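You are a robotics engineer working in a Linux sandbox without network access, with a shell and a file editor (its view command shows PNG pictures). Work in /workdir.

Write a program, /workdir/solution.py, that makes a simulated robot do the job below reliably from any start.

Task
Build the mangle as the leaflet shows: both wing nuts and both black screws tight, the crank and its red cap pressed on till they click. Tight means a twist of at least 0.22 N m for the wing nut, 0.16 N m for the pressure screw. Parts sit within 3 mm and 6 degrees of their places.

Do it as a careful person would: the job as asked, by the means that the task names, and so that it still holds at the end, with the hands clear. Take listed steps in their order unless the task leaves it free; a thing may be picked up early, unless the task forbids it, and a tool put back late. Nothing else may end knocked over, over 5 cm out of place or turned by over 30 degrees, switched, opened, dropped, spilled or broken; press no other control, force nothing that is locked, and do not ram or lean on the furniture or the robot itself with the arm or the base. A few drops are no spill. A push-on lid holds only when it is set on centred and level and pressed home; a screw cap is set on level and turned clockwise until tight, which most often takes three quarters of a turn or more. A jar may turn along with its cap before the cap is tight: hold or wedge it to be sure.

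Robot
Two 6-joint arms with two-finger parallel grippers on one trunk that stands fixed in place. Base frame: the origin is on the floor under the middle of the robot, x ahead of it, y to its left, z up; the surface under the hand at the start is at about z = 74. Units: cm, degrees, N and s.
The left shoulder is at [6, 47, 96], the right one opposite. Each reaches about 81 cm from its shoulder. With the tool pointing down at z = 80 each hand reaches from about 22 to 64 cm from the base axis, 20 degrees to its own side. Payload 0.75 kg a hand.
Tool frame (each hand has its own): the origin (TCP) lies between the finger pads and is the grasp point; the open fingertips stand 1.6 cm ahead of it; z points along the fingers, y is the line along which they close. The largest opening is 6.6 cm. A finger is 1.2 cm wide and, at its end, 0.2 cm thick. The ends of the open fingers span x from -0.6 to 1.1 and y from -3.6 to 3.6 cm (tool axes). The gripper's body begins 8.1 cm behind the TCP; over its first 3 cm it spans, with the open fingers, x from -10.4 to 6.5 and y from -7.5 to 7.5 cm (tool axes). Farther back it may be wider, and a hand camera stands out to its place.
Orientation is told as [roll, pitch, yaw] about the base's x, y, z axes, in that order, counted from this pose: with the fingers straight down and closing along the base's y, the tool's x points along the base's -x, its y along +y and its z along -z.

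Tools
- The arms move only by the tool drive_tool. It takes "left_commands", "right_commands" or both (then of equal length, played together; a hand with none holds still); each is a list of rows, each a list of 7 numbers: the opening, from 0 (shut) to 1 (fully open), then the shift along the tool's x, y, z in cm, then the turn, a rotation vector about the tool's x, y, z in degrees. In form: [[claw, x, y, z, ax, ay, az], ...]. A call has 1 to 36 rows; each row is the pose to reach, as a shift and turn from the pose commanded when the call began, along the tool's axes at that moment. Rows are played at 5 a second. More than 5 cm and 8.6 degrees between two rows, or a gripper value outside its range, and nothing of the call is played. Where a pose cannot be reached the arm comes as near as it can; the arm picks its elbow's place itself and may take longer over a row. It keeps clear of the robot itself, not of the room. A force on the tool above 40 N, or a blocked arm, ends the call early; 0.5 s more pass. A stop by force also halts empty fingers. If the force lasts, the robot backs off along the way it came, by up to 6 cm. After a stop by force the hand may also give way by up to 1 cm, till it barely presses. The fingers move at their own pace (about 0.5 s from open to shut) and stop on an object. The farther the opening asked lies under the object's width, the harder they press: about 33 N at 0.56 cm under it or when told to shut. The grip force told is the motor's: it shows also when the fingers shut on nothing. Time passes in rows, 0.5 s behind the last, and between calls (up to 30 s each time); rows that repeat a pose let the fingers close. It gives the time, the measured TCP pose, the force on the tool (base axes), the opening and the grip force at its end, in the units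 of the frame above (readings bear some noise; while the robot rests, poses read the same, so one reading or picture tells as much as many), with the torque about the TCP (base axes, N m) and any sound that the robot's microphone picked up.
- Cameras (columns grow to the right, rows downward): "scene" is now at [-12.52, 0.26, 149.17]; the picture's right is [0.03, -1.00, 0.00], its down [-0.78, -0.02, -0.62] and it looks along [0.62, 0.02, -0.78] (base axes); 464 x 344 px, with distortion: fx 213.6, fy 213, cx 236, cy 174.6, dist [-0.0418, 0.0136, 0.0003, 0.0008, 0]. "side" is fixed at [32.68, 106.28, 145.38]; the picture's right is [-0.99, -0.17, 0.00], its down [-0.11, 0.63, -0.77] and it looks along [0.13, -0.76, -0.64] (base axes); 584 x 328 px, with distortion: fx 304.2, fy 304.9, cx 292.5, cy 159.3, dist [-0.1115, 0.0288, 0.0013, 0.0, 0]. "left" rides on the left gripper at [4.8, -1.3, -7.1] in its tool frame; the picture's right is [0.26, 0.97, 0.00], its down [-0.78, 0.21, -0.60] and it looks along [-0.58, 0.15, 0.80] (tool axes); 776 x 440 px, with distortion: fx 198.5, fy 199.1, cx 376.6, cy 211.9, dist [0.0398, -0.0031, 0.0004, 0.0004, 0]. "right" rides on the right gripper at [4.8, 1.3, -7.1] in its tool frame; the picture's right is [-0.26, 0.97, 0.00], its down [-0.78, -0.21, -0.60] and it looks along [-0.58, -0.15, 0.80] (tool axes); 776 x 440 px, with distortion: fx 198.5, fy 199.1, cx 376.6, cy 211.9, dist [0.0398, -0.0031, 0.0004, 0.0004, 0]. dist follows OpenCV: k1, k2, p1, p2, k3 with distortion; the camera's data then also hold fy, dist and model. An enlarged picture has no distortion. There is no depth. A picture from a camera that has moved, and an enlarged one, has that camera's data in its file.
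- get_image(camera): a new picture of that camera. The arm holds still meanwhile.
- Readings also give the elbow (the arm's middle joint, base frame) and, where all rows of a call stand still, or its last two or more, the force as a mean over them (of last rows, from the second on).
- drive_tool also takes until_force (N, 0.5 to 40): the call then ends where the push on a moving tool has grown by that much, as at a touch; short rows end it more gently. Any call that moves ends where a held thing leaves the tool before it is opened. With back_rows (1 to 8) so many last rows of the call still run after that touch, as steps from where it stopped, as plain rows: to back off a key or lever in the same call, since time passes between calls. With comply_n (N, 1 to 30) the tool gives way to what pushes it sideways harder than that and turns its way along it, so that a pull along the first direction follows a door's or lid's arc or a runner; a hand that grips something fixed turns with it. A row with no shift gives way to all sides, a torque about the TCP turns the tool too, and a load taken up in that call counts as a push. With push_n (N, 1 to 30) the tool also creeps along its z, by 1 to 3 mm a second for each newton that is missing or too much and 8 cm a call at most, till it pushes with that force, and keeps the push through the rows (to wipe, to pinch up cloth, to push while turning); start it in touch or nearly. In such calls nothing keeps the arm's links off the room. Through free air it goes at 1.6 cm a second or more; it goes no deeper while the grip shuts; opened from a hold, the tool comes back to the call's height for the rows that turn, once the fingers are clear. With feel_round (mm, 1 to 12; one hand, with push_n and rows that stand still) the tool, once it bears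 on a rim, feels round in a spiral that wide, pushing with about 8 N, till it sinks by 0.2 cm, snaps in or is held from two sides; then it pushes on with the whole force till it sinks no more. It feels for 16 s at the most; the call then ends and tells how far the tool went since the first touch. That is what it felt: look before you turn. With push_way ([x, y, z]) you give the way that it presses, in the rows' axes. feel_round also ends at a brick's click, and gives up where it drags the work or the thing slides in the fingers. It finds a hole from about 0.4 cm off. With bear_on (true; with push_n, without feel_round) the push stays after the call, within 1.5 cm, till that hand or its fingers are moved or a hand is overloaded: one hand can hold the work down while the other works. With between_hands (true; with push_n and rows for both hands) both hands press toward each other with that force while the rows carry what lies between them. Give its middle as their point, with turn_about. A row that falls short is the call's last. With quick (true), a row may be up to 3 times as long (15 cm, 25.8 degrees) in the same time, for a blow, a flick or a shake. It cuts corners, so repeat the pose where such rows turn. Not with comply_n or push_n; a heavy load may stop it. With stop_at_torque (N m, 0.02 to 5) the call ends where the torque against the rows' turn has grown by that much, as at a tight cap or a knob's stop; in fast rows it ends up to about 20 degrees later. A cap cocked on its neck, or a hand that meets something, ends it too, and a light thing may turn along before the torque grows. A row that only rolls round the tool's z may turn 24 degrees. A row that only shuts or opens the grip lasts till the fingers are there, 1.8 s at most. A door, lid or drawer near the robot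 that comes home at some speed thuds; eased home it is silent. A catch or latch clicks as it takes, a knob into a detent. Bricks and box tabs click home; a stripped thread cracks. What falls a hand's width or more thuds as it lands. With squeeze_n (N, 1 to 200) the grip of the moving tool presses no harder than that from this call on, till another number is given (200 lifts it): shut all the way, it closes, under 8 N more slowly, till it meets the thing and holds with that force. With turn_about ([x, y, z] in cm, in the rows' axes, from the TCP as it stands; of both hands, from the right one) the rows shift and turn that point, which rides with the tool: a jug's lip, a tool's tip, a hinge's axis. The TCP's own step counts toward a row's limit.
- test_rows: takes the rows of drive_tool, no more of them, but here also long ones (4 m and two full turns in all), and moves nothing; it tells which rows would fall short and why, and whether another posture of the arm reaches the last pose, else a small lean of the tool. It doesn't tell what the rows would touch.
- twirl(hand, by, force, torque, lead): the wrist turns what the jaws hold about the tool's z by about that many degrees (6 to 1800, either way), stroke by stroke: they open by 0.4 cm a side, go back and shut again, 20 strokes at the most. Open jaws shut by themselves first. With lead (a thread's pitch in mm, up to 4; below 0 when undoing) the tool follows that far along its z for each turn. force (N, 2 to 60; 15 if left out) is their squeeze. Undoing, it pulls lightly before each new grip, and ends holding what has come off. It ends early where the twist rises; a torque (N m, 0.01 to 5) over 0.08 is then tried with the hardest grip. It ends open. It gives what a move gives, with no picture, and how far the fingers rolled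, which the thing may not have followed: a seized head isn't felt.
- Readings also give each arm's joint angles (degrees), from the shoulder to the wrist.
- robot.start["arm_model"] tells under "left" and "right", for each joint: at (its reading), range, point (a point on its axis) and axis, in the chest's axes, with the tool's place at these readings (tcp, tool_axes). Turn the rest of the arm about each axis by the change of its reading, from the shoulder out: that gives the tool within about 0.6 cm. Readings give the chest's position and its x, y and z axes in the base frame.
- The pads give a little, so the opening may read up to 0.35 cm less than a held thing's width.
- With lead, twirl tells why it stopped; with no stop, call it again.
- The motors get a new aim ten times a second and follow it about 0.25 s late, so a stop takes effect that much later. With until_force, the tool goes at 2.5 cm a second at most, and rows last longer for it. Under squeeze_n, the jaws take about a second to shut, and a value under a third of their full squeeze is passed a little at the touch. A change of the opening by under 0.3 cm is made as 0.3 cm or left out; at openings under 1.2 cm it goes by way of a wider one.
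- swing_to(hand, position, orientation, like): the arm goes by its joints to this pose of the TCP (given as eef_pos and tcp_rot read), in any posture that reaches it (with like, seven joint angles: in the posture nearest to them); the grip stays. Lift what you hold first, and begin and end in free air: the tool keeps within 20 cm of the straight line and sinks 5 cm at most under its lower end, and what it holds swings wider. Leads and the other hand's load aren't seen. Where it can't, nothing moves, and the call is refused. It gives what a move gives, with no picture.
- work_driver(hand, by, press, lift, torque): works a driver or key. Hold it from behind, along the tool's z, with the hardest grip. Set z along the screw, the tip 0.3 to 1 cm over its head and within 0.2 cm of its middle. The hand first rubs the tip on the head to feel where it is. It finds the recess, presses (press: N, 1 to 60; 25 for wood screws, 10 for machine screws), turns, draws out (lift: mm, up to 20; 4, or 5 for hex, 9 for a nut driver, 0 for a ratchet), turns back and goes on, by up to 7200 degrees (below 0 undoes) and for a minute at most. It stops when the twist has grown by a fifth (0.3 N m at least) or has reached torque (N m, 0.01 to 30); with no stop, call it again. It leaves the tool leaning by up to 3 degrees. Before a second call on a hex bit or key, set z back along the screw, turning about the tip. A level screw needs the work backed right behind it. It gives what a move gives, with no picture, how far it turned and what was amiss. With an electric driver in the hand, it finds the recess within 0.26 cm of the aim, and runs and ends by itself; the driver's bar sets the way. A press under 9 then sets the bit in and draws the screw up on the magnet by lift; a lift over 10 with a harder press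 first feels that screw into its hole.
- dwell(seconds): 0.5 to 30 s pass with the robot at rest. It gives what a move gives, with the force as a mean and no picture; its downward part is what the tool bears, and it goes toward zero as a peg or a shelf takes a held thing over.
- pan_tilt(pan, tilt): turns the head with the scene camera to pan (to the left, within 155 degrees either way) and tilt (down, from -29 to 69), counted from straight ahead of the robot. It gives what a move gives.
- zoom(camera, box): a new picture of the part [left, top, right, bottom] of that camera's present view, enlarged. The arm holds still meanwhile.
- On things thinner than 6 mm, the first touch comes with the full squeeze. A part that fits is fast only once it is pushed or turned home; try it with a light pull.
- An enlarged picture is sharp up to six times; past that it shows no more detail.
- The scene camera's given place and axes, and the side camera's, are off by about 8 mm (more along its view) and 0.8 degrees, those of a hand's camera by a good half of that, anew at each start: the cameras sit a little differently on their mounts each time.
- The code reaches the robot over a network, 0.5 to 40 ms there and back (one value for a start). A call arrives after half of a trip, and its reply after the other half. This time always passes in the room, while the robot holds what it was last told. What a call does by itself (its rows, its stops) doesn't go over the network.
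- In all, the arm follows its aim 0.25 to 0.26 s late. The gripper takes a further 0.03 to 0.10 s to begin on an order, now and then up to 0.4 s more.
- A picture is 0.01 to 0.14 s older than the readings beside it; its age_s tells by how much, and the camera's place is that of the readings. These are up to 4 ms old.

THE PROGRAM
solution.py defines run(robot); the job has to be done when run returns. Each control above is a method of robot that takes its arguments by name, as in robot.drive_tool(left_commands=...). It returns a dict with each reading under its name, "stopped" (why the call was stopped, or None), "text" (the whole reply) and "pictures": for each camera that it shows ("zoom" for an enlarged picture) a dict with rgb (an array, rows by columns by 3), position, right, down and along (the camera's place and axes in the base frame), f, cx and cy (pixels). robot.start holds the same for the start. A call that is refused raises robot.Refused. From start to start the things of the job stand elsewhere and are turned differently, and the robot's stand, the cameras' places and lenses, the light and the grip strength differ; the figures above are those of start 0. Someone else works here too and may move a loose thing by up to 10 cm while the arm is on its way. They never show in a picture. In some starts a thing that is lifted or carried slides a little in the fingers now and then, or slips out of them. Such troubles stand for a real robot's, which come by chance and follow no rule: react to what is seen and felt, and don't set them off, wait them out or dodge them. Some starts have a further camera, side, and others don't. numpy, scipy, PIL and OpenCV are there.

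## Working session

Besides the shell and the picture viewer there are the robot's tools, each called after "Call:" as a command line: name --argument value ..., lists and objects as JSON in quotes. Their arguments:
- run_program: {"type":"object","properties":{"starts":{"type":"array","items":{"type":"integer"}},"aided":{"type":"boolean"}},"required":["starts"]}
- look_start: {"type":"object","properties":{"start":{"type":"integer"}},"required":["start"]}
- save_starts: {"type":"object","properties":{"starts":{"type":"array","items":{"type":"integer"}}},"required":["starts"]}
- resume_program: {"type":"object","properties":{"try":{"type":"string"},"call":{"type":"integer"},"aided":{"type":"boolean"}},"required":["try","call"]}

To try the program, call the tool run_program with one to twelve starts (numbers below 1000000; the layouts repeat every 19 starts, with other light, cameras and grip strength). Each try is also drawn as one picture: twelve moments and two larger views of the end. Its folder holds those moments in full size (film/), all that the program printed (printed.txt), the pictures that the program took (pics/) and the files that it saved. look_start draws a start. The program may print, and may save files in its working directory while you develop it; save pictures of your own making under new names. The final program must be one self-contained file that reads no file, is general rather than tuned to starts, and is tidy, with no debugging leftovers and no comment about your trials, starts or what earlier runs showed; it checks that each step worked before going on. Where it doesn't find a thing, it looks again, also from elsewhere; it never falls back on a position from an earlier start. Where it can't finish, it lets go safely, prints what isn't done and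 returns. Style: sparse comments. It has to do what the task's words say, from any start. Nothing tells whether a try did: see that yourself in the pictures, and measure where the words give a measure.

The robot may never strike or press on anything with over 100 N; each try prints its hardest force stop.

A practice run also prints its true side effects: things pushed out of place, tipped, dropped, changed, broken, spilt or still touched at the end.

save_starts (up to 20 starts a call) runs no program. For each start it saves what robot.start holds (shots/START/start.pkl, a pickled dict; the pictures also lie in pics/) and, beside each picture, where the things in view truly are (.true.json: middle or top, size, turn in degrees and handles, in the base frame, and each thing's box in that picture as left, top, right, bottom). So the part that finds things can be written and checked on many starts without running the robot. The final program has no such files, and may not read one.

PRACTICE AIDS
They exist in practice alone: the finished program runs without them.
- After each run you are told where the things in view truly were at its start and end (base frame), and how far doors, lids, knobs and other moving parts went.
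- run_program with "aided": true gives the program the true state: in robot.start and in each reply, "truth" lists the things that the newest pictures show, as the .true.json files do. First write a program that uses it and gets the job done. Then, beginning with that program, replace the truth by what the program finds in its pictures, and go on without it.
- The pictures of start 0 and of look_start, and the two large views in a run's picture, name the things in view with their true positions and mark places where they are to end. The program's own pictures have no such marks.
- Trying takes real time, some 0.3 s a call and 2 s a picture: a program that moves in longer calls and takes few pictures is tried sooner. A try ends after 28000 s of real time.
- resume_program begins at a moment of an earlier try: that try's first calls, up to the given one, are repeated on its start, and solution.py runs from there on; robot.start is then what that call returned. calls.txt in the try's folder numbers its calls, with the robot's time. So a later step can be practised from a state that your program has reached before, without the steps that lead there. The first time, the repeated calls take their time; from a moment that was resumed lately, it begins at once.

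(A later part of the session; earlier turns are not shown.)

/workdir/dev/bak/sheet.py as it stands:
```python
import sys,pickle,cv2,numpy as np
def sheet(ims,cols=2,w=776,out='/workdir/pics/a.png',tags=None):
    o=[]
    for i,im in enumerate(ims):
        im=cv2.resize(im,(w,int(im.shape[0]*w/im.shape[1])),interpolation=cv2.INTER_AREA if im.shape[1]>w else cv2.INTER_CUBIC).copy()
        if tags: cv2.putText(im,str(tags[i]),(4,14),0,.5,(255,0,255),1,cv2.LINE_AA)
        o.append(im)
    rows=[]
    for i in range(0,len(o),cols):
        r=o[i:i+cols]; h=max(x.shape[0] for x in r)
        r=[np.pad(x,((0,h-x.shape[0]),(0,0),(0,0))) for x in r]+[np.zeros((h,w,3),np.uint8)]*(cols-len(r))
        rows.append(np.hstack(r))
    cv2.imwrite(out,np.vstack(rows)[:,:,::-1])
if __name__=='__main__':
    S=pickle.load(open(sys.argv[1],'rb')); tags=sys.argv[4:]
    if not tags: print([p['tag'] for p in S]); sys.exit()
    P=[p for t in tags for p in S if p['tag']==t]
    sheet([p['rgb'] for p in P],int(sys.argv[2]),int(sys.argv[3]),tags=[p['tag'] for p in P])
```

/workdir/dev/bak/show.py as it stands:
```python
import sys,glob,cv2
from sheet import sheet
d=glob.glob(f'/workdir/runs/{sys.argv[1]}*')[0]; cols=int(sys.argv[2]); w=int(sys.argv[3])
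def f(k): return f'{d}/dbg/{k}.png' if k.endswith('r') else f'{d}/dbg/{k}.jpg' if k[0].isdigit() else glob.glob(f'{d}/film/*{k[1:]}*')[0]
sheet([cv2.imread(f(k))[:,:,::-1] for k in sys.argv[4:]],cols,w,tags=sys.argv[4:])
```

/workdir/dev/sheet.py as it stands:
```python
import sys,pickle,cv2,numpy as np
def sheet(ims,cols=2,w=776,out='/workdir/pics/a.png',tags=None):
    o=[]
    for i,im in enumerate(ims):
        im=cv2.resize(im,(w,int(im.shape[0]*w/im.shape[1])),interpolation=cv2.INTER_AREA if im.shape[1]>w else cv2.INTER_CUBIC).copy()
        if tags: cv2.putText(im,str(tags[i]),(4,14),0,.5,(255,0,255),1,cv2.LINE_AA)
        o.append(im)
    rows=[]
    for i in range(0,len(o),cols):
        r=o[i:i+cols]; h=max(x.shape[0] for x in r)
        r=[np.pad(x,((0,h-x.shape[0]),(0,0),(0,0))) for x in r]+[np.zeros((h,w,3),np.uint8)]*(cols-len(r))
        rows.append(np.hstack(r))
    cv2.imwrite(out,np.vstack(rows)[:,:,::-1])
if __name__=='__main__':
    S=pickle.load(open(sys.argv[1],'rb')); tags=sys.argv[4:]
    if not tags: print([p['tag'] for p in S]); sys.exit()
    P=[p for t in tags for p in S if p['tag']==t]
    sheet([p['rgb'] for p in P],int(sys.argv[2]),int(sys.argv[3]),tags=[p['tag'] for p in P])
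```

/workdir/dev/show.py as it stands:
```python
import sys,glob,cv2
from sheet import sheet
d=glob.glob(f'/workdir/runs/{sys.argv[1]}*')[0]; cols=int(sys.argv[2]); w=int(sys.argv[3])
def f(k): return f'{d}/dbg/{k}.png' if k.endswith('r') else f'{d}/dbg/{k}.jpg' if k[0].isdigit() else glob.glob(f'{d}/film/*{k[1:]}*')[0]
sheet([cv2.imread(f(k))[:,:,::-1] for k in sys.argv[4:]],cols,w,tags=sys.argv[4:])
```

```bash
cd /workdir/dev; cat lg tx; ./lg 079_start197 | tail -40; ./tx 079_start197 828 845 left
```

```text
#!/bin/bash
# lg RUNPREFIX [from-pattern] : log without traceback noise
f=$(ls -d /workdir/runs/$1*|head -1)/log.txt
if [ -n "$2" ]; then sed -n "/$2/,\$p" $f; else cat $f; fi | grep -v "^    \|calibrate\|^$\|^During\|^Traceback" | sed 's/  File "\/workdir\/dev\//  /; s/\[ */[/g; s/  */ /g' | cut -c1-170
#!/bin/bash
# tx RUN from to side
awk -v a=$2 -v b=$3 -v s=$4 '/^#[0-9]+ /{n=substr($1,2)+0; if(n>=a&&n<=b){sub(/keys=.*/,""); printf "\n%s",$0}; next} n>=a&&n<=b&&($0~"^"s"_(eef|tcp|ft|mom|open|joint a)"||/^stopped|heard/){sub(s"_",""); sub(/: /,""); printf " %s",substr($0,1,70)}' $(ls -d /workdir/runs/$1*|head -1)/texts.txt; echo
[801 1152s] step 46.2 0.39 f [-2.9 2.8 0.3] o 1.39
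[801 1152s] turns 6.10 True
[804 1155s] === saved put_nuts at call 804
[804 1155s] carry by right lean 12 to [10.5 0. 16.5]
[808 1163s] spot screw 0.41 edges 0.47 <139>
[813 1168s] take screw right miss [0.07 -0.03 0.06 -0.02 -0.01 -0.02] opening 3.06 settle [0.16, 0.17, 0.08]
[816 1172s] locate 0.42 n 572 fix [-0.08 0.15 0.13 0.4 -0.03 -0.01] <140>
[817 1172s] holds screw 0.48 [0. -0.01 -0.01 -0.05 0.19 0.06] 0.50 [0.09 -0.01 -0.09 -0.04 -0.4 0.26] <141>
[819 1174s] locate 0.43 n 528 fix [-0.03 0.04 0.02 0.13 -0.02 -0.05] <142>
[820 1174s] holds screw 0.53 [0.01 0. -0.01 -0.01 0.03 0.04] 0.54 [0.01 0. -0.02 0.05 -0.01 0.24] <143>
[820 1174s] settle [0.05]
[821 1176s] feed -0.30 [-0.05 -0.04 -0.43] 0.1 f [-5.04 2.27 0.7 ]
[822 1176s] feed -0.83 [-0.03 -0.05 -0.83] 0.1 f [-5.55 1.76 0.5 ]
[823 1177s] lower -0.10 [0.06 0. 0.16] f [2.2 4.6 2.6]
[827 1180s] locate 0.44 n 631 fix [0.01 0.01 0.05 0.02 0. -0.03] <144>
[828 1180s] inspect screw 0.48 n 267 off [0.06 -0.06 -0.06] [-0.18 -0.03 0.05] of [0.48 0.46 0.25] <145>
[828 1180s] seated screw 0.48 off 0.07
[828 1180s] carry by left lean 0 to [-10.5 0. 16.5]
[831 1191s] locate 0.49 n 789 fix [0.19 -0.06 0.03 -0.15 0.06 -0. ] <146>
[832 1191s] inspect screw 0.52 n 269 off [0. 0.08 -0.18] [1.59 0.74 0.08] of [0.52] <147>
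[837 1196s] take screw left miss [-0. -0.02 0.09 0.26 -0.04 -0.01] opening 3.06 settle [0.18, 0.05]
 [839] drive_tool stopped=stopped in row 2 (left hand): the held thing left the tool; the commanded pose is now the measured one heard=None
[839 1201s] back off
[842 1203s] locate failed 0.16 n 714 <148>
 hands.py", line 561, in persist
 job.py", line 519, in action
 hands.py", line 389, in take
 arm.py", line 267, in line
 arm.py", line 275, in trace
 arm.py", line 222, in follow
 arm.py", line 194, in send
world.Lost
 File "solution.py", line 10, in run
 job.py", line 536, in put_screws
 job.py", line 530, in stand_screw
 hands.py", line 568, in persist
 hands.py", line 733, in regain
 hands.py", line 298, in inspect
 hands.py", line 282, in locate
world.Lost: <world.Thing object at 0x7f9742200440>

#828 zoom {'camera': 'right', 'box': [180, 0, 567, 219]} 
#829 drive_tool {}  eef_pos[34.23, 43.55, 104.0] tcp_rot[-0.3, 1.3, 0.0] ft_force[-1.0, 0.2, -0.2] moment[0.02, 0.04, 0.01] opening4.22 joint angles[6.7, -13.1, 0.0, 108.0, 0.4, 86.4, 6.6]
#830 drive_tool {}  eef_pos[35.06, 3.51, 102.74] tcp_rot[-1.4, -1.1, 178.8] ft_force[-2.6, 4.3, -2.2] moment[-0.01, 0.01, 0.01] opening5.0 joint angles[56.2, 40.2, 0.0, 35.0, 0.0, 106.5, -125.0]
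#831 get_image {'camera': 'left'} 
#832 zoom {'camera': 'left', 'box': [273, 79, 488, 200]} 
#833 drive_tool {}  eef_pos[34.58, 3.14, 97.88] tcp_rot[-2.4, 0.0, 178.7] ft_force[3.2, -5.0, 0.6] moment[0.0, 0.02, -0.07] opening5.0 joint angles[57.4, 37.8, 0.0, 48.7, -1.4, 95.4, -124.0]
#834 drive_tool {}  eef_pos[34.57, 3.26, 98.09] tcp_rot[-2.0, 0.5, 178.5] ft_force[1.9, -4.7, 0.2] moment[0.01, 0.04, 0.03] opening5.0 joint angles[57.4, 36.8, 0.0, 50.1, -1.5, 94.4, -124.2]
#835 drive_tool {}  eef_pos[34.56, 3.27, 97.08] tcp_rot[-1.9, 0.5, 178.6] ft_force[2.7, -4.1, 0.5] moment[0.03, 0.0, -0.04] opening5.0 joint angles[57.4, 36.6, 0.0, 52.4, -1.6, 92.3, -124.1]
#836 drive_tool {}  eef_pos[34.56, 3.34, 96.63] tcp_rot[-2.0, 0.5, 178.6] ft_force[2.9, -4.6, 0.3] moment[0.02, 0.01, -0.01] opening5.0 joint angles[57.4, 36.6, 0.0, 53.3, -1.6, 91.5, -124.1]
#837 drive_tool {'squeeze_n': 25}  eef_pos[34.56, 3.39, 96.65] tcp_rot[-2.2, 0.4, 178.7] ft_force[-0.7, 0.5, 0.5] moment[-0.14, -0.12, 0.02] opening3.06 joint angles[57.4, 36.6, 0.0, 53.3, -1.5, 91.7, -124.0]
#838 drive_tool {}  eef_pos[33.69, 1.05, 96.72] tcp_rot[0.7, -0.1, -87.9] ft_force[3.8, -16.9, -6.3] moment[-0.14, -0.09, -0.14] opening1.22 joint angles[59.1, 39.0, 0.0, 48.8, -0.5, 91.8, -28.8]
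#839 drive_tool {}  eef_pos[33.79, 0.98, 100.41] tcp_rot[0.7, 0.2, -87.9] ft_force[-0.1, 1.4, -2.6] moment[-0.06, 0.0, 0.01] opening0.0 joint angles[59.1, 41.3, 0.0, 37.7, -0.7, 100.9, -29.0] stopped in row 2 (left hand)the held thing left the tool; the commande
#840 drive_tool {}  eef_pos[33.78, 0.99, 100.41] tcp_rot[0.7, 0.2, -87.9] ft_force[-1.8, 1.9, -0.5] moment[0.0, -0.03, 0.0] opening0.99 joint angles[59.1, 41.3, 0.0, 37.6, -0.7, 101.0, -29.0]
#841 drive_tool {}  eef_pos[33.53, 1.41, 104.32] tcp_rot[1.3, -0.9, -88.2] ft_force[-2.1, 3.7, -1.3] moment[-0.02, 0.0, 0.02] opening0.99 joint angles[59.2, 41.8, 0.0, 29.0, -0.8, 107.8, -29.3]
#842 get_image {'camera': 'left'} 
#843 drive_tool {}  eef_pos[34.57, 43.4, 104.23] tcp_rot[-1.4, 0.7, -0.6] ft_force[2.1, -0.6, 1.4] moment[0.02, 0.03, -0.04] opening0.99 joint angles[6.2, -12.9, 0.0, 107.4, 1.5, 86.1, 5.5]
#844 swing_to {'hand': 'left', 'position': [34.49756158117858, 43.43898794866959, 104.44781284481165], 'orientation': [-0.31126931548834147, 0.5536119829911557, 0.11096305827104244], 'like': [6.8807126841781345, -13.148871460656352, 0.0, 107.25102452896108, 0.3770824714438561, 86.40953178922516, 6.967884378096215]}  eef_pos[34.39, 43.59, 104.21] tcp_rot[-0.3, 1.0, 0.0] ft_force[-0.7, 0.6, 0.2] moment[-0.06, -0.02, -0.03] opening0.99 joint angles[6.6, -13.0, 0.0, 107.6, 0.5, 86.4, 6.5]
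#845 drive_tool {}  eef_pos[34.39, 43.6, 104.2] tcp_rot[-0.3, 1.0, 0.0] ft_force[-0.9, 0.9, 0.0] moment[-0.01, -0.05, 0.01] opening0.99 joint angles[6.6, -13.0, 0.0, 107.6, 0.4, 86.4, 6.5]
```

```bash
cd /workdir/dev; cat walk.py; sed -n 460,475p hands.py; cat off.py harness.py | head -130
```

```text
from hands import *

# ---------------------------------------------------------------- bringing the frame within reach

BRACKET_LOAD = 13.0
FOOT = np.array([(x, k * 7.7) for x in np.linspace(-12.2, 12.2, 15) for k in (1, -1)]
                + [(k * 12.2, y) for y in np.linspace(-6, 6, 8) for k in (1, -1)])
HORNS = np.array([(-WALL_X, -7.0), (WALL_X, -7.0)])
# along the wall, height, lean and merit of the grasps for towing: on a bracket, or else on the post above it
TOW_HOLDS = [(-7.0, 6.4, lean, lean / 20) for lean in (25, 35, 45, 55, 65)] + [(-3.0, 12.4, lean, -1.5) for lean in (0, 15)]
LEFT_WRISTS = np.array([(k * WALL_X, 0, 45.9) for k in (1, -1)] + [(k * WALL_X, k * STUD_Y, 43.6) for k in (1, -1)]
                       + [(0, 12.0, 30.4)])
RIGHT_WRISTS = np.array([(33.0, 0, 13.4), (39.0, 0, 13.4)])
DRIVE_Z = 6.4


def state_of(T):
    return np.array([T[0, 3], T[1, 3], yaw_of(T)])


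def stand(state):
    return flat(state[0], state[1], TABLE, state[2])


def placed(states, points):
    """Points of the frame in the base frame, for many states (x, y, yaw) of it."""
    a = np.radians(states[..., 2:])
    x, y = points[..., 0], points[..., 1]
    return np.stack([states[..., :1] + np.cos(a) * x - np.sin(a) * y, states[..., 1:2] + np.sin(a) * x + np.cos(a) * y], -1)


def towed(states, horns, swings, slides, steps=6):
    """The states that the frame passes while a lifted bracket is swung round the far corner and drawn away from it."""
    s = np.arange(1, steps + 1)[:, None] / steps
    pivots = placed(states, -horns[:, None])
    turned = np.concatenate([pivots + 0 * s, states[:, None, 2:] + swings[:, None, None] * s], 2)
    middles = horns[:, None] * (1 + slides[:, None, None] * s / np.linalg.norm(HORNS[0]))
    return np.concatenate([placed(turned, middles[:, :, None])[:, :, 0], turned[..., 2:]], 2)


def reserve(arm, states, wrists):
    """How much reach an arm has left at the worst of some places for its wrist."""
    across = np.linalg.norm(placed(states, wrists) - arm.chain.base[:2], axis=-1)
    return arm.chain.upper + arm.chain.fore - np.hypot(across, TABLE + wrists[:, 2] - arm.chain.base[2]).max(-1)


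def shaft_grasp(x, lean=20):
    """The tool's pose, in the frame's axes, with its pads round the drive shaft."""
    return upright(x, 0, DRIVE_Z, 180, 90 - lean) @ shift(-PAD_X, 0, -1.0)


class Walker(Hands):
    def reach_left(self, states):
        return np.minimum(reserve(self.left, states, LEFT_WRISTS), reserve(self.right, states, RIGHT_WRISTS))

    def elbow_room(self, skip=()):
        """A function that gives the frame's clearance in each of its states."""
        cloud = self.world.cloud(self.world.parts_of(self.world.frame) + list(skip))
        low, high = self.free_map(cloud[cloud[:, 2] < TABLE + 1.7]), self.free_map(cloud)
        return lambda states: np.minimum(low(placed(states, FOOT)).min(-1), high(placed(states, FOOT * (0.92, 0.83))).min(-1))

    def small_things(self):
        return [t for t in self.world.things if t.mark and t.name in HOLDS and t.kind.size < 6]

    def corridor(self, goal):
        """Points on the stretch of table that the frame sweeps on its way."""
        here = state_of(self.world.frame.T)
        inner = np.mgrid[-12.2:12.3:1.22, -7.7:7.8:1.1].reshape(2, -1).T
        points = placed(here + np.linspace(0, 1, 8)[:, None] * (goal - here), inner).reshape(-1, 2)
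        return np.c_[points, np.full(len(points), TABLE)]

    def hindrances(self, state, margin=0.0):
        """The small things to be moved before the frame goes here; None if the job could not be done here."""
        frame, F = self.world.frame, stand(state)
        qs = [self.right.solve(F @ shaft_grasp(x)) for x in (13, 19)]
        if any(q is None or abs(q[4]) < 15 or abs(q[5]) > 173.5 for q in qs):
            return None
        kept, swept = frame.mark, cKDTree(self.corridor(state)[:, :2])
        frame.lay(shift(0, margin, 0) @ F)
        rollers = all(self.options(self.left, t, grasps(t.name), first=True)
                      for t in self.world.things if t.mark and 'roller' in t.name)
        frame.lay(F)
        near = [(swept.query(apply(t.T, t.kind.cloud)[:, :2])[0].min(), t) for t in self.small_things() if rollers]
        found = [t for d, t in near if d < 1.0 or d < 9 and not self.can_shift(t)]
        frame.mark = kept
        return found if rollers and all(self.can_shift(t) for t in found) else None

    def choose_stand(self, inertia=1.0):
        """The state to bring the frame to, which may be its present one, and the things to move first."""
        here, small = state_of(self.world.frame.T), self.small_things()
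        states = np.mgrid[28:60:1.0, here[1] - 16:here[1] + 17:1.0, -135:-64:5].reshape(3, -1).T
        states = np.vstack([here, states[self.reach_left(states) > 0.8]])
        reach, room = self.reach_left(states), self.elbow_room(small)(states)
        walls = placed(states, np.array([(WALL_X, y) for y in (-4, 0, 4)]))
        crowd = sum(np.linalg.norm(walls - t.T[:2, 3], axis=2).min(1) < 8.5 for t in small)
        effort = np.linalg.norm((states - here) * (0.6, 1, 0.2), axis=1)
        lever = np.abs(((placed(states, EY[None])[:, 0] - states[:, :2]) * (states[:, :2] - self.right.chain.base[:2])).sum(1))
        value = (1.2 * np.minimum(reach, 3) + 0.8 * np.minimum(room, 2.5) - 0.1 * effort - 0.25 * crowd
                 - inertia * (effort > 0) - 0.3 * np.maximum(np.abs(lever - 25.5) - 6.5, 0) - 0.1 * np.maximum(-108 - states[:, 2], 0))
        value[(room < np.where(effort > 0, 1.0, -1.0)) | (reach < 0.7)] = -np.inf
        for _ in range(80):
            state = states[value.argmax()]
            if np.isinf(value.max()):
                break
            found = self.hindrances(state, 0.0 if (state == here).all() else 1.0)
            if found is not None:
                return state, found
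            value[np.abs((states - state) * (1, 1, 0.2)).sum(1) < 1.5 * (value.argmax() > 0) + 1e-6] = -np.inf
        raise Trouble('no place for the frame within reach')

    def horn_reach(self, states, horns):
        """How much reach the left arm has left for taking a bracket, at the best lean that keeps it off the deck."""
        leans = np.radians([25, 38, 50, 62])
        spots = placed(states[:, :, None], (horns[:, None] - np.outer(np.sin(leans), (0, 20)))[:, None, :, None])[..., 0, :]
        across = np.linalg.norm(spots - self.left.chain.base[:2], axis=-1)
        spare = self.left.chain.upper + self.left.chain.fore - np.hypot(across, 24 * np.cos(leans) - 14)
        return np.where(spots[..., 0] > DECK[0, 0] + 1.5, spare, -9).min(1).max(-1)

    def plan_tows(self, goal, slack):
        """First pulls of the best ways to a goal: the bracket to take and the frame's poses on the way.
        The arm is too weak across its reach to slide the frame there."""
        here, base = state_of(self.world.frame.T), self.left.chain.base[:2]
        clearance = self.elbow_room()
        need = min(clearance(here), clearance(goal), 1.3) - 0.1
        moves = np.array([(k, j * swing, slide) for k in (0, 1) for swing in (2, 4.5, 7, 10, 13, 16, 20, 25, 30) for j in (1, -1)
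                          for slide in (-2, 0, 1.5, 3.2)])
        swings, slides = 1.08 * moves[:, 1], moves[:, 2] * np.where(moves[:, 2] > 0, 0.8, 0.5) + 0.025 * np.abs(moves[:, 1])
        states, firsts, spent, ends = here[None], np.array([-1]), np.zeros(1), {}
        for depth in range(8):
            i, j = (a.ravel() for a in np.mgrid[:len(states), :len(moves)])
            horns = HORNS[moves[j, 0].astype(int)]
            paths = towed(states[i], horns, swings[j], slides[j])
            off = np.linalg.norm((paths[:, -1] - goal) * (1, 1, 0.25), axis=1)
            way, at = placed(paths[:, 2], horns[:, None])[:, 0] - paths[:, 2, :2], paths[:, 2, :2] - base
            lever = np.abs(way[:, 0] * at[:, 1] - way[:, 1] * at[:, 0]) / np.linalg.norm(HORNS[0])
            cost = spent[i] + 0.7 + 0.01 * np.abs(moves[j, 1]) + np.abs(moves[j, 2]) * (0.05 + 0.3 * (moves[j, 2] < 0) + 50 * (lever > 33))
            k = np.argsort(off + cost)[:6000]
            room = clearance(paths[k]).min(1)
            reach = self.horn_reach(np.stack([states[i[k]], paths[k, -1]], 1), horns[k])
            keep = (room >= need) & (reach > slack) & (cost[k] < 50)
            k, room = k[keep], room[keep]
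            if not len(k):
                break
            cost[k] += 0.5 * np.maximum(2.5 - room, 0)
            first = np.where(firsts[i] < 0, j, firsts[i])
            for n in k[:600]:
                ends[first[n]] = min(ends.get(first[n], 1e9), 2 * off[n] + cost[n])
            k = k[np.sort(np.unique(np.round(paths[k, -1] * (0.8, 0.8, 0.3)), axis=0, return_index=True)[1])][:160]
            states, firsts, spent = paths[k, -1], first[k], cost[k]
        for j in sorted(ends, key=ends.get):
            horn = HORNS[int(moves[j, 0])]
            yield horn, [stand(s) for s in towed(here[None], horn[None], *moves[j, 1:, None])[0]]

    def horn_grasp(self, horn, path):
        frame, arm = self.world.frame, self.left
        cloud = self.world.cloud(self.world.parts_of(frame))
        own = apply(frame.T, frame.kind.cloud)
        best = (-1e9, None)
        for (y, z, lean, merit), k in product(TOW_HOLDS, (1, -1)):
            G = upright(horn[0], y, z, 90 * k, lean * k) @ shift(-PAD_X, 0, -0.4)
            values = [self.rate(arm, frame.T @ G, np.vstack([cloud, own]), 3.6)]
            values += [self.rate(arm, F @ G, cloud, 3.6) for F in (path[len(path) // 2], path[-1])]
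            lead = pose(1.5 * unit(((path[-1] - frame.T) @ G)[:3, 3]) + EZ) @ path[-1] @ G
            values.append(None if arm.room(lead, DECK, 0)[0] < 0.5 or arm.spare(lead) < 0.5 else 99)
            if None not in values and min(values) + merit > best[0]:
                best = (min(values) + merit, G)
        return best[1]

    def tow(self, G, path):
        """Draws the frame over the table by one of its brackets, taking some of its weight."""
        frame, arm = self.world.frame, self.left
        self.use(arm)
        planned = frame.T
        arm.travel(backed(frame.T @ G, 6), 3.6)
        self.locate(arm)
        if gap(planned, frame.T)[0] > 1.5:
            return
        path = [frame.T @ inv(planned) @ F for F in path]
        arm.line(frame.T @ G)
        arm.settle(frame.T @ G, 0.15, tries=2)
        arm.grip(0, 60)
        self.log(f'tow {"LR"[int(G[0, 3] > 0)]} {angle(G[:3, 2], -EZ):.0f} to {state_of(path[-1])}')  #DBG
        path = list(takewhile(lambda F: arm.reaches(raised(F @ G, 1.2)), path))
        if 0.9 < arm.opening < 1.8 and path:
            start, end = arm.T, raised(path[-1] @ G, 0.4)
            with suppress(Bump, Barred, Lost):
                for arm.burden in (0.5 * BRACKET_LOAD, BRACKET_LOAD, 1.25 * BRACKET_LOAD):
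                    arm.line(raised(start, 0.4), learn=False)
                    self.log(f'lifted {arm.burden} {(arm.T - start)[:3, 3]} {gap(arm.T, start)[1]:.1f} f {arm.force}')  #DBG
                    if (arm.T - start)[2, 3] > 0.3:
                        break
                arm.trace([raised(F @ G, 0.4) for F in path], False)
                for _ in range(3):
                    short = (end - arm.T)[:3, 3]
                    self.log(f'towed {short} f {arm.force} {arm.opening}')  #DBG
                    if np.linalg.norm(short) < 0.6 or np.linalg.norm(arm.force[:2]) > 22:
                        break
                    arm.send([pose(short * s * min(1.1, 2.0 / np.linalg.norm(short))) @ arm.command for s in (0.5, 1)])
            arm.burden = 0.0
            arm.line(raised(arm.T, (start - arm.T)[2, 3]), 0.3, False)
            self.log(f'relaxed {(end - arm.T)[:3, 3]} f {arm.force} {arm.opening}')  #DBG
            reached = min([frame.T] + path, key=lambda F: gap(F @ G, arm.T)[0])
            frame.lay(pose((arm.T - reached @ G)[:3, 3] * (1, 1, 0)) @ reached)
        arm.grip(3.6)
        arm.line(backed(arm.T, 6))
        guess = frame.T  #DBG
        horn = shift(*G[:3, 3])
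        self.locate(arm, [frame.T @ horn @ turn(0, 0, a) @ inv(horn) for a in (-12, -8, -4, 4, 8, 12)])
        self.log(f'frame {state_of(frame.T)} off the guess {untwist(inv(guess) @ frame.T)[[0, 1, 5]]}')  #DBG

    def park(self, thing, goal):
        """Moves a thing to the left, out of the way of the frame and of the hands that will work on it."""
        around = apply(stand(goal), np.mgrid[-19:26:1.0, -17:14:1.0, :1].reshape(3, -1).T)
        avoid = np.vstack([self.corridor(goal), around])
        self.shift_thing(thing, lambda place: self.options(self.left, thing, grasps(thing.name), place, True),
                         avoid=avoid, leftward=0.06)

    def walk_frame(self):
        """Walks the frame, bracket by bracket, to where the hands can work on all of it."""
        frame, slack = self.world.frame, 1.2
        for count in range(36):
            here = state_of(frame.T)
            goal, hindrances = self.choose_stand(1.0 + 0.2 * count)
            self.log(f'walk {here} reach {self.reach_left(here):.1f} goal {goal} {self.reach_left(goal):.1f}')  #DBG
            for thing in hindrances:
                self.park(thing, goal)
            if (goal == here).all():
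                return
            tows = ((n, self.horn_grasp(horn, path), path) for n, (horn, path) in enumerate(self.plan_tows(goal, slack)))
            n, G, path = next((tow for tow in tows if tow[1] is not None), (0, None, None))
            slack = min(slack + 0.5, 3.0) if n else slack
            if G is None:
                break
            try:
                self.tow(G, path)
            except (Bump, Barred):
                self.back_off()
            except Lost:
                self.regain(frame)
        raise Trouble('the frame could not be brought within reach')
                     lambda place: self.can_shift(thing, [self.fitter(thing)], place)):
            left = values.copy()
            for _ in range(200):
                i, j = np.unravel_index(left.argmax(), left.shape)
                if np.isinf(left[i, j]):
                    break
                _, arm, G, opening, S = ways[i]
                near = np.abs(places[:, :2, 3] - places[j, :2, 3]).max(1) < 2
                same = near & (np.abs(places[:, :3, :3] - places[j, :3, :3]).max((1, 2)) < 0.15)
                if self.rate(arm, places[j] @ S @ G, cloud, opening, hover=4.0) is None:
                    left[i, :-1][same] = -np.inf
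                elif test(places[j]):
                    return arm, G, opening, places[j] @ S
                else:
                    left[:, :-1][:, same if thing.kind.period or abs(places[j, 2, 2]) < 0.99 else near] = -np.inf
        return None
# offline helpers: load a saved state with a robot that does nothing
from job import *
import harness,glob
Job.log=lambda self,text,*a,**k: print(text)
def state(run,step):
    J=harness.load(glob.glob(f'/workdir/runs/{run}*')[0]+f'/state_{step}.pkl')
    for a in (J.left,J.right): a.__dict__.setdefault('clicks',0); a.__dict__.setdefault('burden',0)
    J.__dict__.setdefault('unrest',0.0); J.__dict__.setdefault('dice',np.random.default_rng(0))
    return J
# development harness: counts calls, saves states for resume_program, saves debug pictures
import pickle,sys,json,os,traceback
from pfit import draw
from geo import *
np.set_printoptions(precision=2,suppress=True,linewidth=200)
class Proxy:
    def __init__(s,r,n=0): s._r=r; s.n=n; s.start=r.start; s.Refused=r.Refused; s.t=r.start['time']
    def __getattr__(s,k):
        if k.startswith('_'): raise AttributeError(k)
        f=getattr(s._r,k)
        def call(**kw):
            fell=False
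            key=f'{DOOM[0]}_commands'
            if key in kw:
                rows=kw[key]
                if rows[-1][0]>0: DOOM[0]=None
                elif len(rows)>DOOM[1]:
                    rows=[list(x) for x in rows[:DOOM[1]+3]]
                    for x in rows[DOOM[1]:]: x[0]=min(DOOM[2],1.0)
                    kw[key]=rows; fell=True; DOOM[0]=None
                else: DOOM[1]-=len(rows)+2
                DOOM[1]=max(DOOM[1],0)
            s.n+=1; r=f(**kw); s.t=r.get('time',s.t)
            if fell: r=dict(r); r['stopped']='INJECTED: the held thing left the tool'
            if r.get('stopped') and 'torque' not in r['stopped'] or 'heard' in r: LOG.write(f"  [{s.n}] {k} stopped={r.get('stopped')} heard={r.get('heard')}\n"); LOG.flush()
            with open('texts.txt','a') as o: o.write(f"#{s.n} {k} { {a:b for a,b in kw.items() if 'commands' not in a} } keys={[a for a in r if not a.startswith(('left_','right_'))]}\n{r.get('text')}\n")
            return r
        return call
    def __getstate__(s): return {'n':s.n}
    def __setstate__(s,d): s.__dict__.update(d)
LOG=None; K=[0]; DOOM=[None,0,0]
def drops(robot,p,names=None,lo=1,hi=20):
    import world
    rng=np.random.default_rng(int(abs(robot.start['left_eef_pos'][0])*1000)+int(time.time())); old=world.Thing.attach; seen=set()
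    def attach(t,host,seat):
        old(t,host,seat)
        if hasattr(host,'side') and id(t) not in seen and (names is None or t.name in names) and rng.random()<p:
            seen.add(id(t)); DOOM[:]=[host.side,int(rng.integers(lo,hi)),(host.opening+1.5)/6.6]
    world.Thing.attach=attach
def log(self,text,sight=None,things=(),fit=None):
    tag=''
    if sight is not None:
        K[0]+=1; tag=f' <{K[0]}>'; back=inv(sight.camera); items=[]
        for t in things:
            X=fit.T if fit is not None and t is things[0] else back@t.T
            items.append((t.shape,X,self.world.screens(sight,[t,*t.merged])))
        cv2.imwrite(f'dbg/{K[0]}.jpg',draw(sight.view,items,False)[:,:,::-1],[1,92])
        cv2.imwrite(f'dbg/{K[0]}r.png',sight.view.rgb[:,:,::-1])
        v=sight.view
        P(open(f'dbg/{K[0]}.pkl','wb')).dump(dict(text=text,view={k:getattr(v,k,None) for k in ('f','c','dist','told','tint','level')},camera=sight.camera,lens=sight.lens,items=items,names=[t.name for t in things],priors=[back@t.T for t in things]))
    LOG.write(f'[{self.robot.n} {self.robot.t:.0f}s] {text}{tag}\n'); LOG.flush()
class P(pickle.Pickler):
    def persistent_id(s,o):
        if type(o).__name__ not in ('Kind','Shape'): return None
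        from shapes import KINDS
        for k,v in KINDS.items():
            if o is v: return ('kind',k)
            if o is v.shape: return ('shape',k)
        import shapes
        for i,v in enumerate(shapes.FINGERS+[shapes.TOPPED_FRAME]):
            if o is v: return ('other',i)
class U(pickle.Unpickler):
    def persistent_load(s,p):
        from shapes import KINDS
        import shapes
        if p[0]=='other': return (shapes.FINGERS+[shapes.TOPPED_FRAME])[p[1]]
        return KINDS[p[1]] if p[0]=='kind' else KINDS[p[1]].shape
def save(job,name):
    for a in (job.left,job.right):
        a.reply={k:v for k,v in a.reply.items() if k!='pictures'}
        for k in ('smooth','chroma','light','rgb'): a.lens.__dict__.pop(k,None)
    P(open(f'state_{name}.pkl','wb')).dump(job); log(job,f'=== saved {name} at call {job.robot.n}')
def load(f): return U(open(f,'rb')).load()
def begin(robot,cls,state=None):
    global LOG
    LOG=open('log.txt','w'); os.makedirs('dbg',exist_ok=True); cls.log=log; cls.save=save
    if state:
        job=load(state)
        for t in job.world.things:
            t.__dict__.setdefault('merged',[]); t.__dict__.setdefault('grasp',None); t.__dict__.setdefault('source',None); t.__dict__.setdefault('width',0)
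            if t.name=='screw' and t.host is not None and getattr(t.host,'name','')=='block': t.seat[2,3]=0.6
        job.__dict__.setdefault('unrest',0.0); job.__dict__.setdefault('dice',np.random.default_rng(0))
        job.robot.__init__(robot,job.robot.n)
        for a in (job.left,job.right): a.__dict__.setdefault('clicks',0); a.__dict__.setdefault('burden',0); a.__dict__.setdefault('trail',a.command); a.read(robot.start)
        return job
    return cls(Proxy(robot))

def failed():
    tb=traceback.format_exc(); LOG.write(tb); LOG.flush(); print(tb[-120:])
def guard(f):
    def run(robot):
        t0=time.time()
        try: f(robot)
        except Exception:
            tb=traceback.format_exc(); LOG.write(tb); LOG.flush(); print(tb[-120:])
        import resource; u=resource.getrusage(resource.RUSAGE_SELF); print('real',round(time.time()-t0),'cpu',round(u.ru_utime),'MB',u.ru_maxrss//1000)
    return run

def report(items):
    F=[x for x in items if 'frame' in x['name']]
    if not F: return ''
    F=F[0]; R=rot((0,0,F['yaw'])); out=[]
    for x in items:
        p=R.T@(np.array(x['centre'])-F['centre'])
        if np.abs(p[:2]).max()<16 and x is not F: out.append(f"{x['name'][:14]} {p[0]:.2f} {p[1]:.2f} {x['centre'][2]-74:.2f} t{x['tilt']}")
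    return f"frame {F['centre']} {F['yaw']} | "+' | '.join(out)
```

```bash
cd /workdir/dev; ls /workdir/runs/079_start197 | head -30; grep -E "^ *83[6-9]" /workdir/runs/079_start197/calls.txt | cut -c1-1500; awk '/^#838 /,/^#840 /' /workdir/runs/079_start197/texts.txt | head -60; python show.py 079_start197 3 520 146 147 148
```

```text
calls.txt
dbg
film
film.png
log.txt
pics
printed.txt
solution.py
state_prepare.pkl
state_put_bar.pkl
state_put_brass.pkl
state_put_buttons.pkl
state_put_nuts.pkl
state_put_pan.pkl
state_put_red.pkl
state_put_rollers.pkl
state_put_springs.pkl
state_survey.pkl
state_walk_frame.pkl
texts.txt
836 1195.1 s drive_tool
837 1196.3 s drive_tool
838 1199.3 s drive_tool
839 1200.7 s drive_tool
#838 drive_tool {} keys=['stopped', 'text', 'time', "left joints allow a turn about the tool's z of", 'chest position', 'chest axes', 'head pan, tilt', 'pictures']
time: 1199.3
left_eef_pos: [33.69, 1.05, 96.72]
left_tcp_rot: [0.7, -0.1, -87.9]
left_ft_force: [3.8, -16.9, -6.3]
left_moment: [-0.14, -0.09, -0.14]
left_opening: 1.22
left_finger_force: 17.9
left_joint angles: [59.1, 39.0, 0.0, 48.8, -0.5, 91.8, -28.8]
left_elbow: [18.11, 26.79, 115.5]
right_eef_pos: [34.9, -42.51, 103.87]
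right_tcp_rot: [4.0, 1.6, 0.1]
right_ft_force: [1.6, 1.3, 0.4]
right_moment: [-0.01, -0.03, 0.03]
right_opening: 3.84
right_finger_force: 0.0
right_joint angles: [6.0, -11.7, 0.0, 107.1, 4.1, 85.8, 5.6]
right_elbow: [5.79, -47.02, 126.59]
left joints allow a turn about the tool's z of: [140.0, -200.0]
chest position: [0.02, -0.07, 96.0]
chest axes: [[1.0, 0.0, -0.0002], [0.0, 1.0, 0.0006], [0.0002, -0.0006, 1.0]]
head pan, tilt: [13.9, 52.1]
#839 drive_tool {} keys=['stopped', 'text', 'time', "left joints allow a turn about the tool's z of", 'chest position', 'chest axes', 'head pan, tilt', 'stopped in row 2 (left hand)', 'pictures']
time: 1200.7
left_eef_pos: [33.79, 0.98, 100.41]
left_tcp_rot: [0.7, 0.2, -87.9]
left_ft_force: [-0.1, 1.4, -2.6]
left_moment: [-0.06, 0.0, 0.01]
left_opening: 0.0
left_finger_force: 13.4
left_joint angles: [59.1, 41.3, 0.0, 37.7, -0.7, 100.9, -29.0]
left_elbow: [18.41, 26.21, 114.59]
right_eef_pos: [34.89, -42.51, 103.88]
right_tcp_rot: [4.0, 1.6, 0.1]
right_ft_force: [0.0, -0.1, 0.3]
right_moment: [-0.01, 0.01, 0.01]
right_opening: 3.84
right_finger_force: 0.1
right_joint angles: [6.0, -11.7, 0.0, 107.1, 4.1, 85.8, 5.6]
right_elbow: [5.71, -46.99, 126.59]
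left joints allow a turn about the tool's z of: [140.0, -200.0]
chest position: [0.0, 0.02, 96.0]
chest axes: [[1.0, 0.0, 0.0], [0.0, 1.0, 0.0], [0.0, 0.0, 1.0]]
head pan, tilt: [13.9, 52.1]
stopped in row 2 (left hand): the held thing left the tool; the commanded pose is now the measured one
#840 drive_tool {} keys=['stopped', 'text', 'time', "left joints allow a turn about the tool's z of", 'chest position', 'chest axes', 'head pan, tilt', 'pictures']
```

View /workdir/pics/a.png

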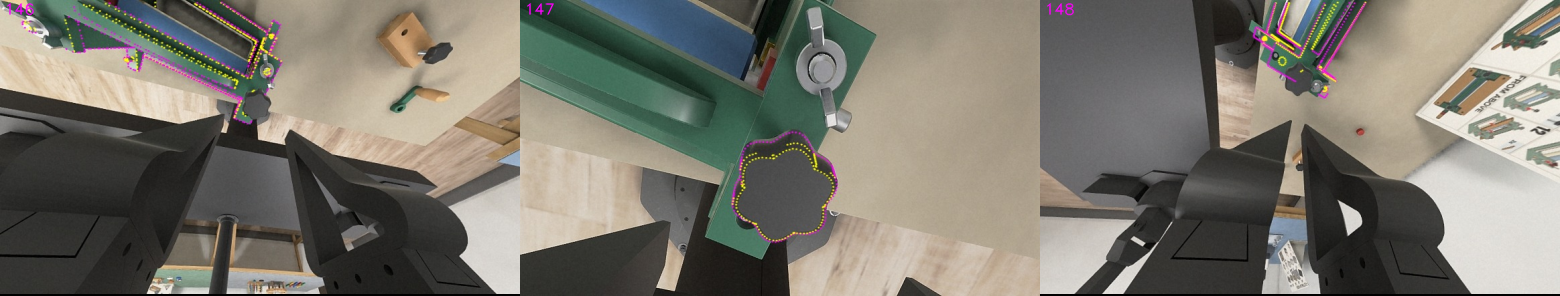

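```bash
cd /workdir/dev; cat shapes.py
```

```text
from vis import *

# ---------------------------------------------------------------- the hand and the parts (cm)

TABLE = 74.0
TIP = 1.6
PAD_X = 0.3


def finger_shapes():
    wedge = np.array([(0.874, 0, TIP), (-0.146, 0, TIP), (1.746, 0.427, -3), (-1.744, 0.427, -3),
                      (0.874, 0.065, TIP), (-0.146, 0.065, TIP), (1.773, 2.129, -3), (-1.744, 2.129, -3)])
    root = np.array([(x, y, z) for x, z in ((1.75, -3), (-1.75, -3), (1.9, -4), (1.9, -9), (-1.9, -9), (-2.3, -5.3))
                     for y in (0.5, 2.13 if z == -3 else 2.6)])
    hump = np.array([(1.92 + 0.9 * math.cos(a), y, -5.15 + 0.9 * math.sin(a)) for a in np.arange(10) * np.pi / 5
                     for y in (0.6, 2.6)])
    return [[s * (1, k, 1) for s in (wedge, root, hump)] for k in (1, -1)]


FINGERS = [Shape([], plain=s) for s in finger_shapes()]


BODY = Shape([], plain=[
    np.vstack([box(-1.9, 1.9, -7.7, 7.7, -10.1, -7.7), box(-2.5, 2.2, -7.7, 7.7, -10.1, -9.5), box(-3.4, 3, -2, 2, -10.1, -9.5)]),
    box(-3.5, 2.6, -2.6, 2.6, -14, -9.5), box(-3.5, 3.5, -3.5, 3.5, -23, -14),
    slab(-2.2, 2.2, [(-10.4, -9.6), (-11.45, -12.1), (-8.1, -13.8), (-3.3, -13.8), (-3.3, -10.2)])[:, [1, 0, 2]],
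    slab(-2.1, 2.1, [(1.9, -8.4), (5.7, -7.3), (6.65, -8.5), (5.15, -9.7), (1.9, -9.4)])[:, [1, 0, 2]]])


def fingers(T, opening):
    return [(f, T @ shift(0, k * opening / 2, 0)) for f, k in zip(FINGERS, (1, -1))]


def find_mount(view, told, opening):
    """The tool's true pose in the hand camera's frame, from the outline of the fingertips."""
    solids = [s[0] + (0, k * opening / 2, 0) for s, k in zip(finger_shapes(), (1, -1))]
    tips = Shape(solids, step=0.12, only=lambda p: p[:, 2] > -2.6)
    prior = spread(0.4, 0.4, 0.5, 0.3, 0.3, 0.3)
    fits = [refine(view, tips, T, prior, reaches=(20, 10, 5, 3), anchor=told)
            for _, T in slide(view, tips, told, 0.11 * view.f[0], keep=3)]
    return max(fits, key=lambda f: f.score)


WALL_X, STUD_Y, POST_TOP, STUD_TOP = 10.5, 3.1, 16.6, 19.6
FLOOR, SLOT_FOOT, BRACKET_TOP, BRACKET_PIN_Y, BAR = 1.6, 4.6, 7.2, 6.8, 1.15


def frame_shape(topped=False):
    half = [slab(9.8, 11.2, [(0.82, SLOT_FOOT), (4.6, SLOT_FOOT), (4.6, 12.6), (1.5, 12.6), (0.82, 11.83)]),
            box(9.8, 11.2, 1.5, 4.6, 12.6, POST_TOP - 0.1),
            slab(9.8, 11.2, [(4.6, SLOT_FOOT), (8.6, 6.63), (8.6, BRACKET_TOP), (4.6, BRACKET_TOP)]),
            lathe([(BRACKET_TOP, 0.3), (8.6, 0.3), (8.75, 0.16)], WALL_X, BRACKET_PIN_Y, 12)]
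    wall = mirrored(half, 1) + [slab(9.8, 11.2, [(-6.35, FLOOR), (6.35, FLOOR), (4.6, SLOT_FOOT), (-4.6, SLOT_FOOT)]),
                                box(8.62, 8.92, -5.16, 5.16, FLOOR, 2.15)]
    solids = mirrored(wall, 0) + mirrored([box(-8.92, 8.92, 5.16, 5.46, FLOOR, 2.15)], 1)
    solids.append(np.vstack([box(-12.17, 12.17, -7.41, 7.41, 0.48, 1.48), box(-12.05, 12.05, -7.3, 7.3, 0.36, FLOOR)]))
    for k in (1, -1):
        solids.append(lathe([(POST_TOP - 0.1, 0.38), (19.48, 0.38), (19.63, 0.24)], k * WALL_X, k * STUD_Y, 12))
        solids.append(lathe([(POST_TOP - 0.1, 0.37), (17.5, 0.37), (17.65, 0.23)], k * WALL_X, -k * STUD_Y, 12))
    more, holes = ([s + (0, 0, POST_TOP) for s in part] if topped else [] for part in bar_parts())
    return Shape(solids + more, holes, step=0.25, only=lambda p: p[:, 2] > 0.9,
                 colours=['green'] * (len(solids) - 4) + ['steel'] * 4 + ['green'] * len(more))


def cheeks():
    """A bearing: two notched flanges and the web between them."""
    r, zc = 0.66, 1.82
    arc = [(r * math.cos(a), zc - r * math.sin(a)) for a in np.radians([0, 30, 60, 90])]
    half = [slab(0.79, 1.18, [(0.98, 2.2), (1.9, 2.2), (1.9, 0), (r, 0), (r, 1.86)])]
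    half += [slab(0.79, 1.18, [a, b, (b[0], 0), (a[0], 0)]) for a, b in zip(arc, arc[1:])]
    return mirrored(mirrored(half, 1), 0) + [box(-0.79, 0.79, -0.745, 0.745, 0.01, 1.08)]


def lying(profile, n=24):
    return lathe(profile, n=n)[:, [2, 0, 1]]


def roller_shape(colour, end):
    body = lying([(-8.5, 1.9), (-8.4, 2.0), (8.4, 2.0), (8.5, 1.9)])
    steel = [lying([(-12.4, 0.48), (-12.28, 0.6), (end - 0.12, 0.6), (end, 0.48)], 16)]
    if end > 13:
        steel += [lying([(a, r), (b, r)], 16) for a, b, r in ((-9.0, -8.5, 1.0), (8.5, 9.0, 1.0), (11.85, 12.45, 0.9))]
    return Shape([body] + steel, step=0.15, colours=[colour] + ['steel'] * len(steel))


def pan_shape():
    def rim(x, y, r, z):
        return np.array([(sx * (x - r) + r * math.cos(a), sy * (y - r) + r * math.sin(a), z)
                         for k, (sx, sy) in enumerate(((1, 1), (-1, 1), (-1, -1), (1, -1)))
                         for a in (k + np.arange(4) / 3) * np.pi / 2])
    return Shape([np.vstack([rim(8.45, 4.95, 0.45, 0), rim(8.48, 4.98, 0.45, 1.98)])], [rim(8.23, 4.73, 0.25, 1.981)],
                 step=0.2, colours='white')


def bar_parts():
    rib = np.array([(k * x, y, z) for k in (1, -1) for y in (0.5, -0.5)
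                    for x, z in ((7.8, BAR), (7.8, 1.6), (5.5, 2.22), (2.5, 2.5), (0.1, 2.58))])
    holes = [ring(k * WALL_X, j * STUD_Y, BAR + 0.001, 0.44, 12) for k in (1, -1) for j in (-1, 0, 1)]
    return mirrored([box(9.2, 11.8, -4.6, 4.6, 0, BAR)], 0) + [box(-9.2, 9.2, -1.3, 1.3, 0, BAR), rib], holes


def board_shape():
    tongue = slab(-8.52, 8.52, [(1.97, 0), (3.98, 0), (3.98, 0.58), (2.9, 0.97), (1.97, 0.97)])
    return Shape([box(-11.8, 11.8, -1.79, 1.98, 0, 0.97), tongue],
                 [ring(k * WALL_X, 0, 0.971, 0.37, 12) for k in (1, -1)], step=0.15, colours='wood')


def nut_shape():
    wing = np.array([(x, y, z) for y in (-0.17, 0.17)
                     for x, z in ((0.7, 0.23), (1.61, 0.79), (1.7, 1.95), (1.22, 1.95), (0.61, 1.17))])
    return Shape([lathe([(0, 0.81), (1.17, 0.81)])] + mirrored([wing], 0), [ring(0, 0, 1.171, 0.44)],
                 step=0.08, colours='steel')


KNOB_Z, KNOB_TOP = 4.9, 6.02


def screw_shape():
    lobe = np.array([(k * (x - d), j * y, z) for z, d in ((KNOB_Z, 0), (KNOB_TOP - 0.12, 0), (KNOB_TOP, 0.12))
                     for x, y in ((1.58, 0.12), (1.45, 0.36), (1.12, 0.65)) for k in (1, -1) for j in (1, -1)])
    return Shape([apply(turn(0, 0, 60 * k), lobe) for k in range(3)] + [lathe([(0, 0.26), (0.12, 0.38), (KNOB_Z, 0.38)], n=12)],
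                 step=0.1, colours=['black'] * 3 + ['steel'])


HUB = 1.6


def crank_shape():
    grip = lathe([(0.95, 0.68), (3.0, 1.03), (6.25, 1.03), (6.8, 0.6)], 4.76, 0, 24)
    return Shape([lathe([(0, 1.2), (HUB, 1.2)], n=24), box(0, 5.3, -0.78, 0.78, 0, 0.95), grip],
                 [ring(0, 0, HUB + 0.001, 0.64)], step=0.1, colours=['green', 'green', 'wood'])


def resting_poses(shape, centre, period):
    """The ways in which a thing comes to rest on the table, other than upright."""
    planes, found = ConvexHull(shape.vertices).equations, []
    heights = -planes @ np.r_[centre, 1]
    for plane, height in sorted(zip(planes, heights), key=lambda p: p[1]):
        n = plane[:3]
        azimuth = wrap(math.degrees(math.atan2(n[1], n[0])) - 10, period) + 10 if period and abs(n[2]) < 0.999 else 0
        R = rot((0, angle(n, -EZ), 0)) @ rot((0, 0, -azimuth))
        stable = (planes @ np.r_[centre + height * n, 1]).max() < 1e-6 and height < heights.min() + 1.2
        alike = np.ptp(np.sort(shape.vertices @ R[2]) - np.sort(shape.vertices[:, 2])) < 0.03
        if stable and not alike and all(angle(R[2], T[2, :3]) > 17 for T in [np.eye(4)] + found):
            found.append(pose((0, 0, TABLE - plane[3]), R))
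    return found


class Kind:
    """A sort of thing: its shape, the colour to look for, the turn after which it repeats, its heights at rest."""

    def __init__(self, shape, colour, period, count=1, heights=(0.0,), tumbles=True):
        self.shape, self.colour, self.period, self.count = shape, colour, period, count
        self.low, self.high = shape.vertices.min(0), shape.vertices.max(0)
        self.size = np.linalg.norm((self.high - self.low)[:2]) / 2
        self.boxes = [(s.min(0), s.max(0)) for s in (shape.solids if self.size > 5 else [shape.vertices])]
        grid = np.stack(np.meshgrid(*[np.linspace(a + 0.05, b - 0.05, math.ceil((b - a) / 1.1) + 1)
                                      for a, b in zip(self.low, self.high)]), -1).reshape(-1, 3)
        points = np.vstack([shape.vertices, shape.points, grid[shape.contains(grid)]])
        self.cloud = points[np.unique(np.round(points / 0.6), axis=0, return_index=True)[1]]
        self.rests = [shift(0, 0, TABLE + height) for height in heights]
        if tumbles:
            hulls = [ConvexHull(solid) for solid in shape.solids]
            centre = np.average([h.points[h.vertices].mean(0) for h in hulls], 0, [h.volume for h in hulls])
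            self.rests += resting_poses(shape, centre, period)
        self.on_table = [n for n, T in enumerate(self.rests) if apply(T, shape.vertices)[:, 2].min() < TABLE + 0.1]


SCREW_X, SCREW_REST = 3.05, 0.6
KINDS = {
    'frame': Kind(frame_shape(), 'green', 180, tumbles=False),
    'top bar': Kind(Shape(*bar_parts(), step=0.15, colours='green'), 'green', 180, tumbles=False),
    'blue roller': Kind(roller_shape('blue', 12.4), 'blue', 180, 1, (2.8, 2.0), False),
    'drive roller': Kind(roller_shape('cream', 15.3), 'cream', 360, 1, (2.8, 2.0), False),
    'rack': Kind(Shape(mirrored([box(4.6, 6.4, -6.3, 6.3, 0, 1.8)], 0) + [box(-4.6, 4.6, -0.6, 0.6, 0, 0.7)],
                       colours='wood'), 'wood', 180, tumbles=False),
    'board': Kind(board_shape(), 'wood', 360, 2),
    'pan': Kind(pan_shape(), 'white', 180, tumbles=False),
    'block': Kind(Shape([box(-5, 5, -2, 2, 0, 3)], step=0.15, colours='wood'), 'wood', 180, tumbles=False),
    'screw': Kind(screw_shape(), 'black', 60, 2, (SCREW_REST,)),
    'crank': Kind(crank_shape(), 'green', 360),
    'red bearing': Kind(Shape([s * (1, 1, -1) + (0, 0, 2.2) for s in cheeks()]
                              + [lathe([(2.19, 0.6), (3.2, 0.6), (3.4, 0.4)])], step=0.1, colours='red'), 'red', 180, 2),
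    'cap': Kind(Shape([lathe([(0, 1.07), (1.25, 1.07), (1.36, 0.9), (1.45, 0.5)], n=24)],
                      [ring(0, 0, -0.001, r)[::-1] for r in (0.62, 1.07)], step=0.08, colours='red', creases=False), 'red', 0),
    'brass bearing': Kind(Shape(cheeks(), step=0.1, colours='brass'), 'brass', 180, 2),
    'button': Kind(Shape([lathe([(0.72, 1.1), (1.4, 1.1), (1.5, 1.0)], n=24), lathe([(0, 0.42), (0.2, 0.62), (0.72, 0.62)])],
                         [ring(0, 0, 1.501, 1.03)] + [ring(0, 0, z, r)[::-1] for z, r in ((-0.001, 0.42), (0.719, 0.64), (0.719, 1.1))],
                         step=0.08, colours='brass', creases=False), 'brass', 0, 2),
    'spring': Kind(Shape([lathe([(0, 0.85), (0.12, 0.97), (2.7, 0.97), (2.82, 0.85)], n=24)], step=0.08, colours='steel',
                         creases=False), 'steel', 0, 2),
    'wing nut': Kind(nut_shape(), 'steel', 180, 2),
}
TOPPED_FRAME = frame_shape(True)
HOLLOW_PAN = Shape([], plain=mirrored([box(8.2, 8.48, -4.98, 4.98, 0, 1.98)], 0) + mirrored([box(-8.48, 8.48, 4.7, 4.98, 0, 1.98)], 1)
                   + [box(-8.48, 8.48, -4.98, 4.98, 0, 0.15)])
KINDS['pan'].cloud = KINDS['pan'].cloud[HOLLOW_PAN.distance(KINDS['pan'].cloud) < 0.1]
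```

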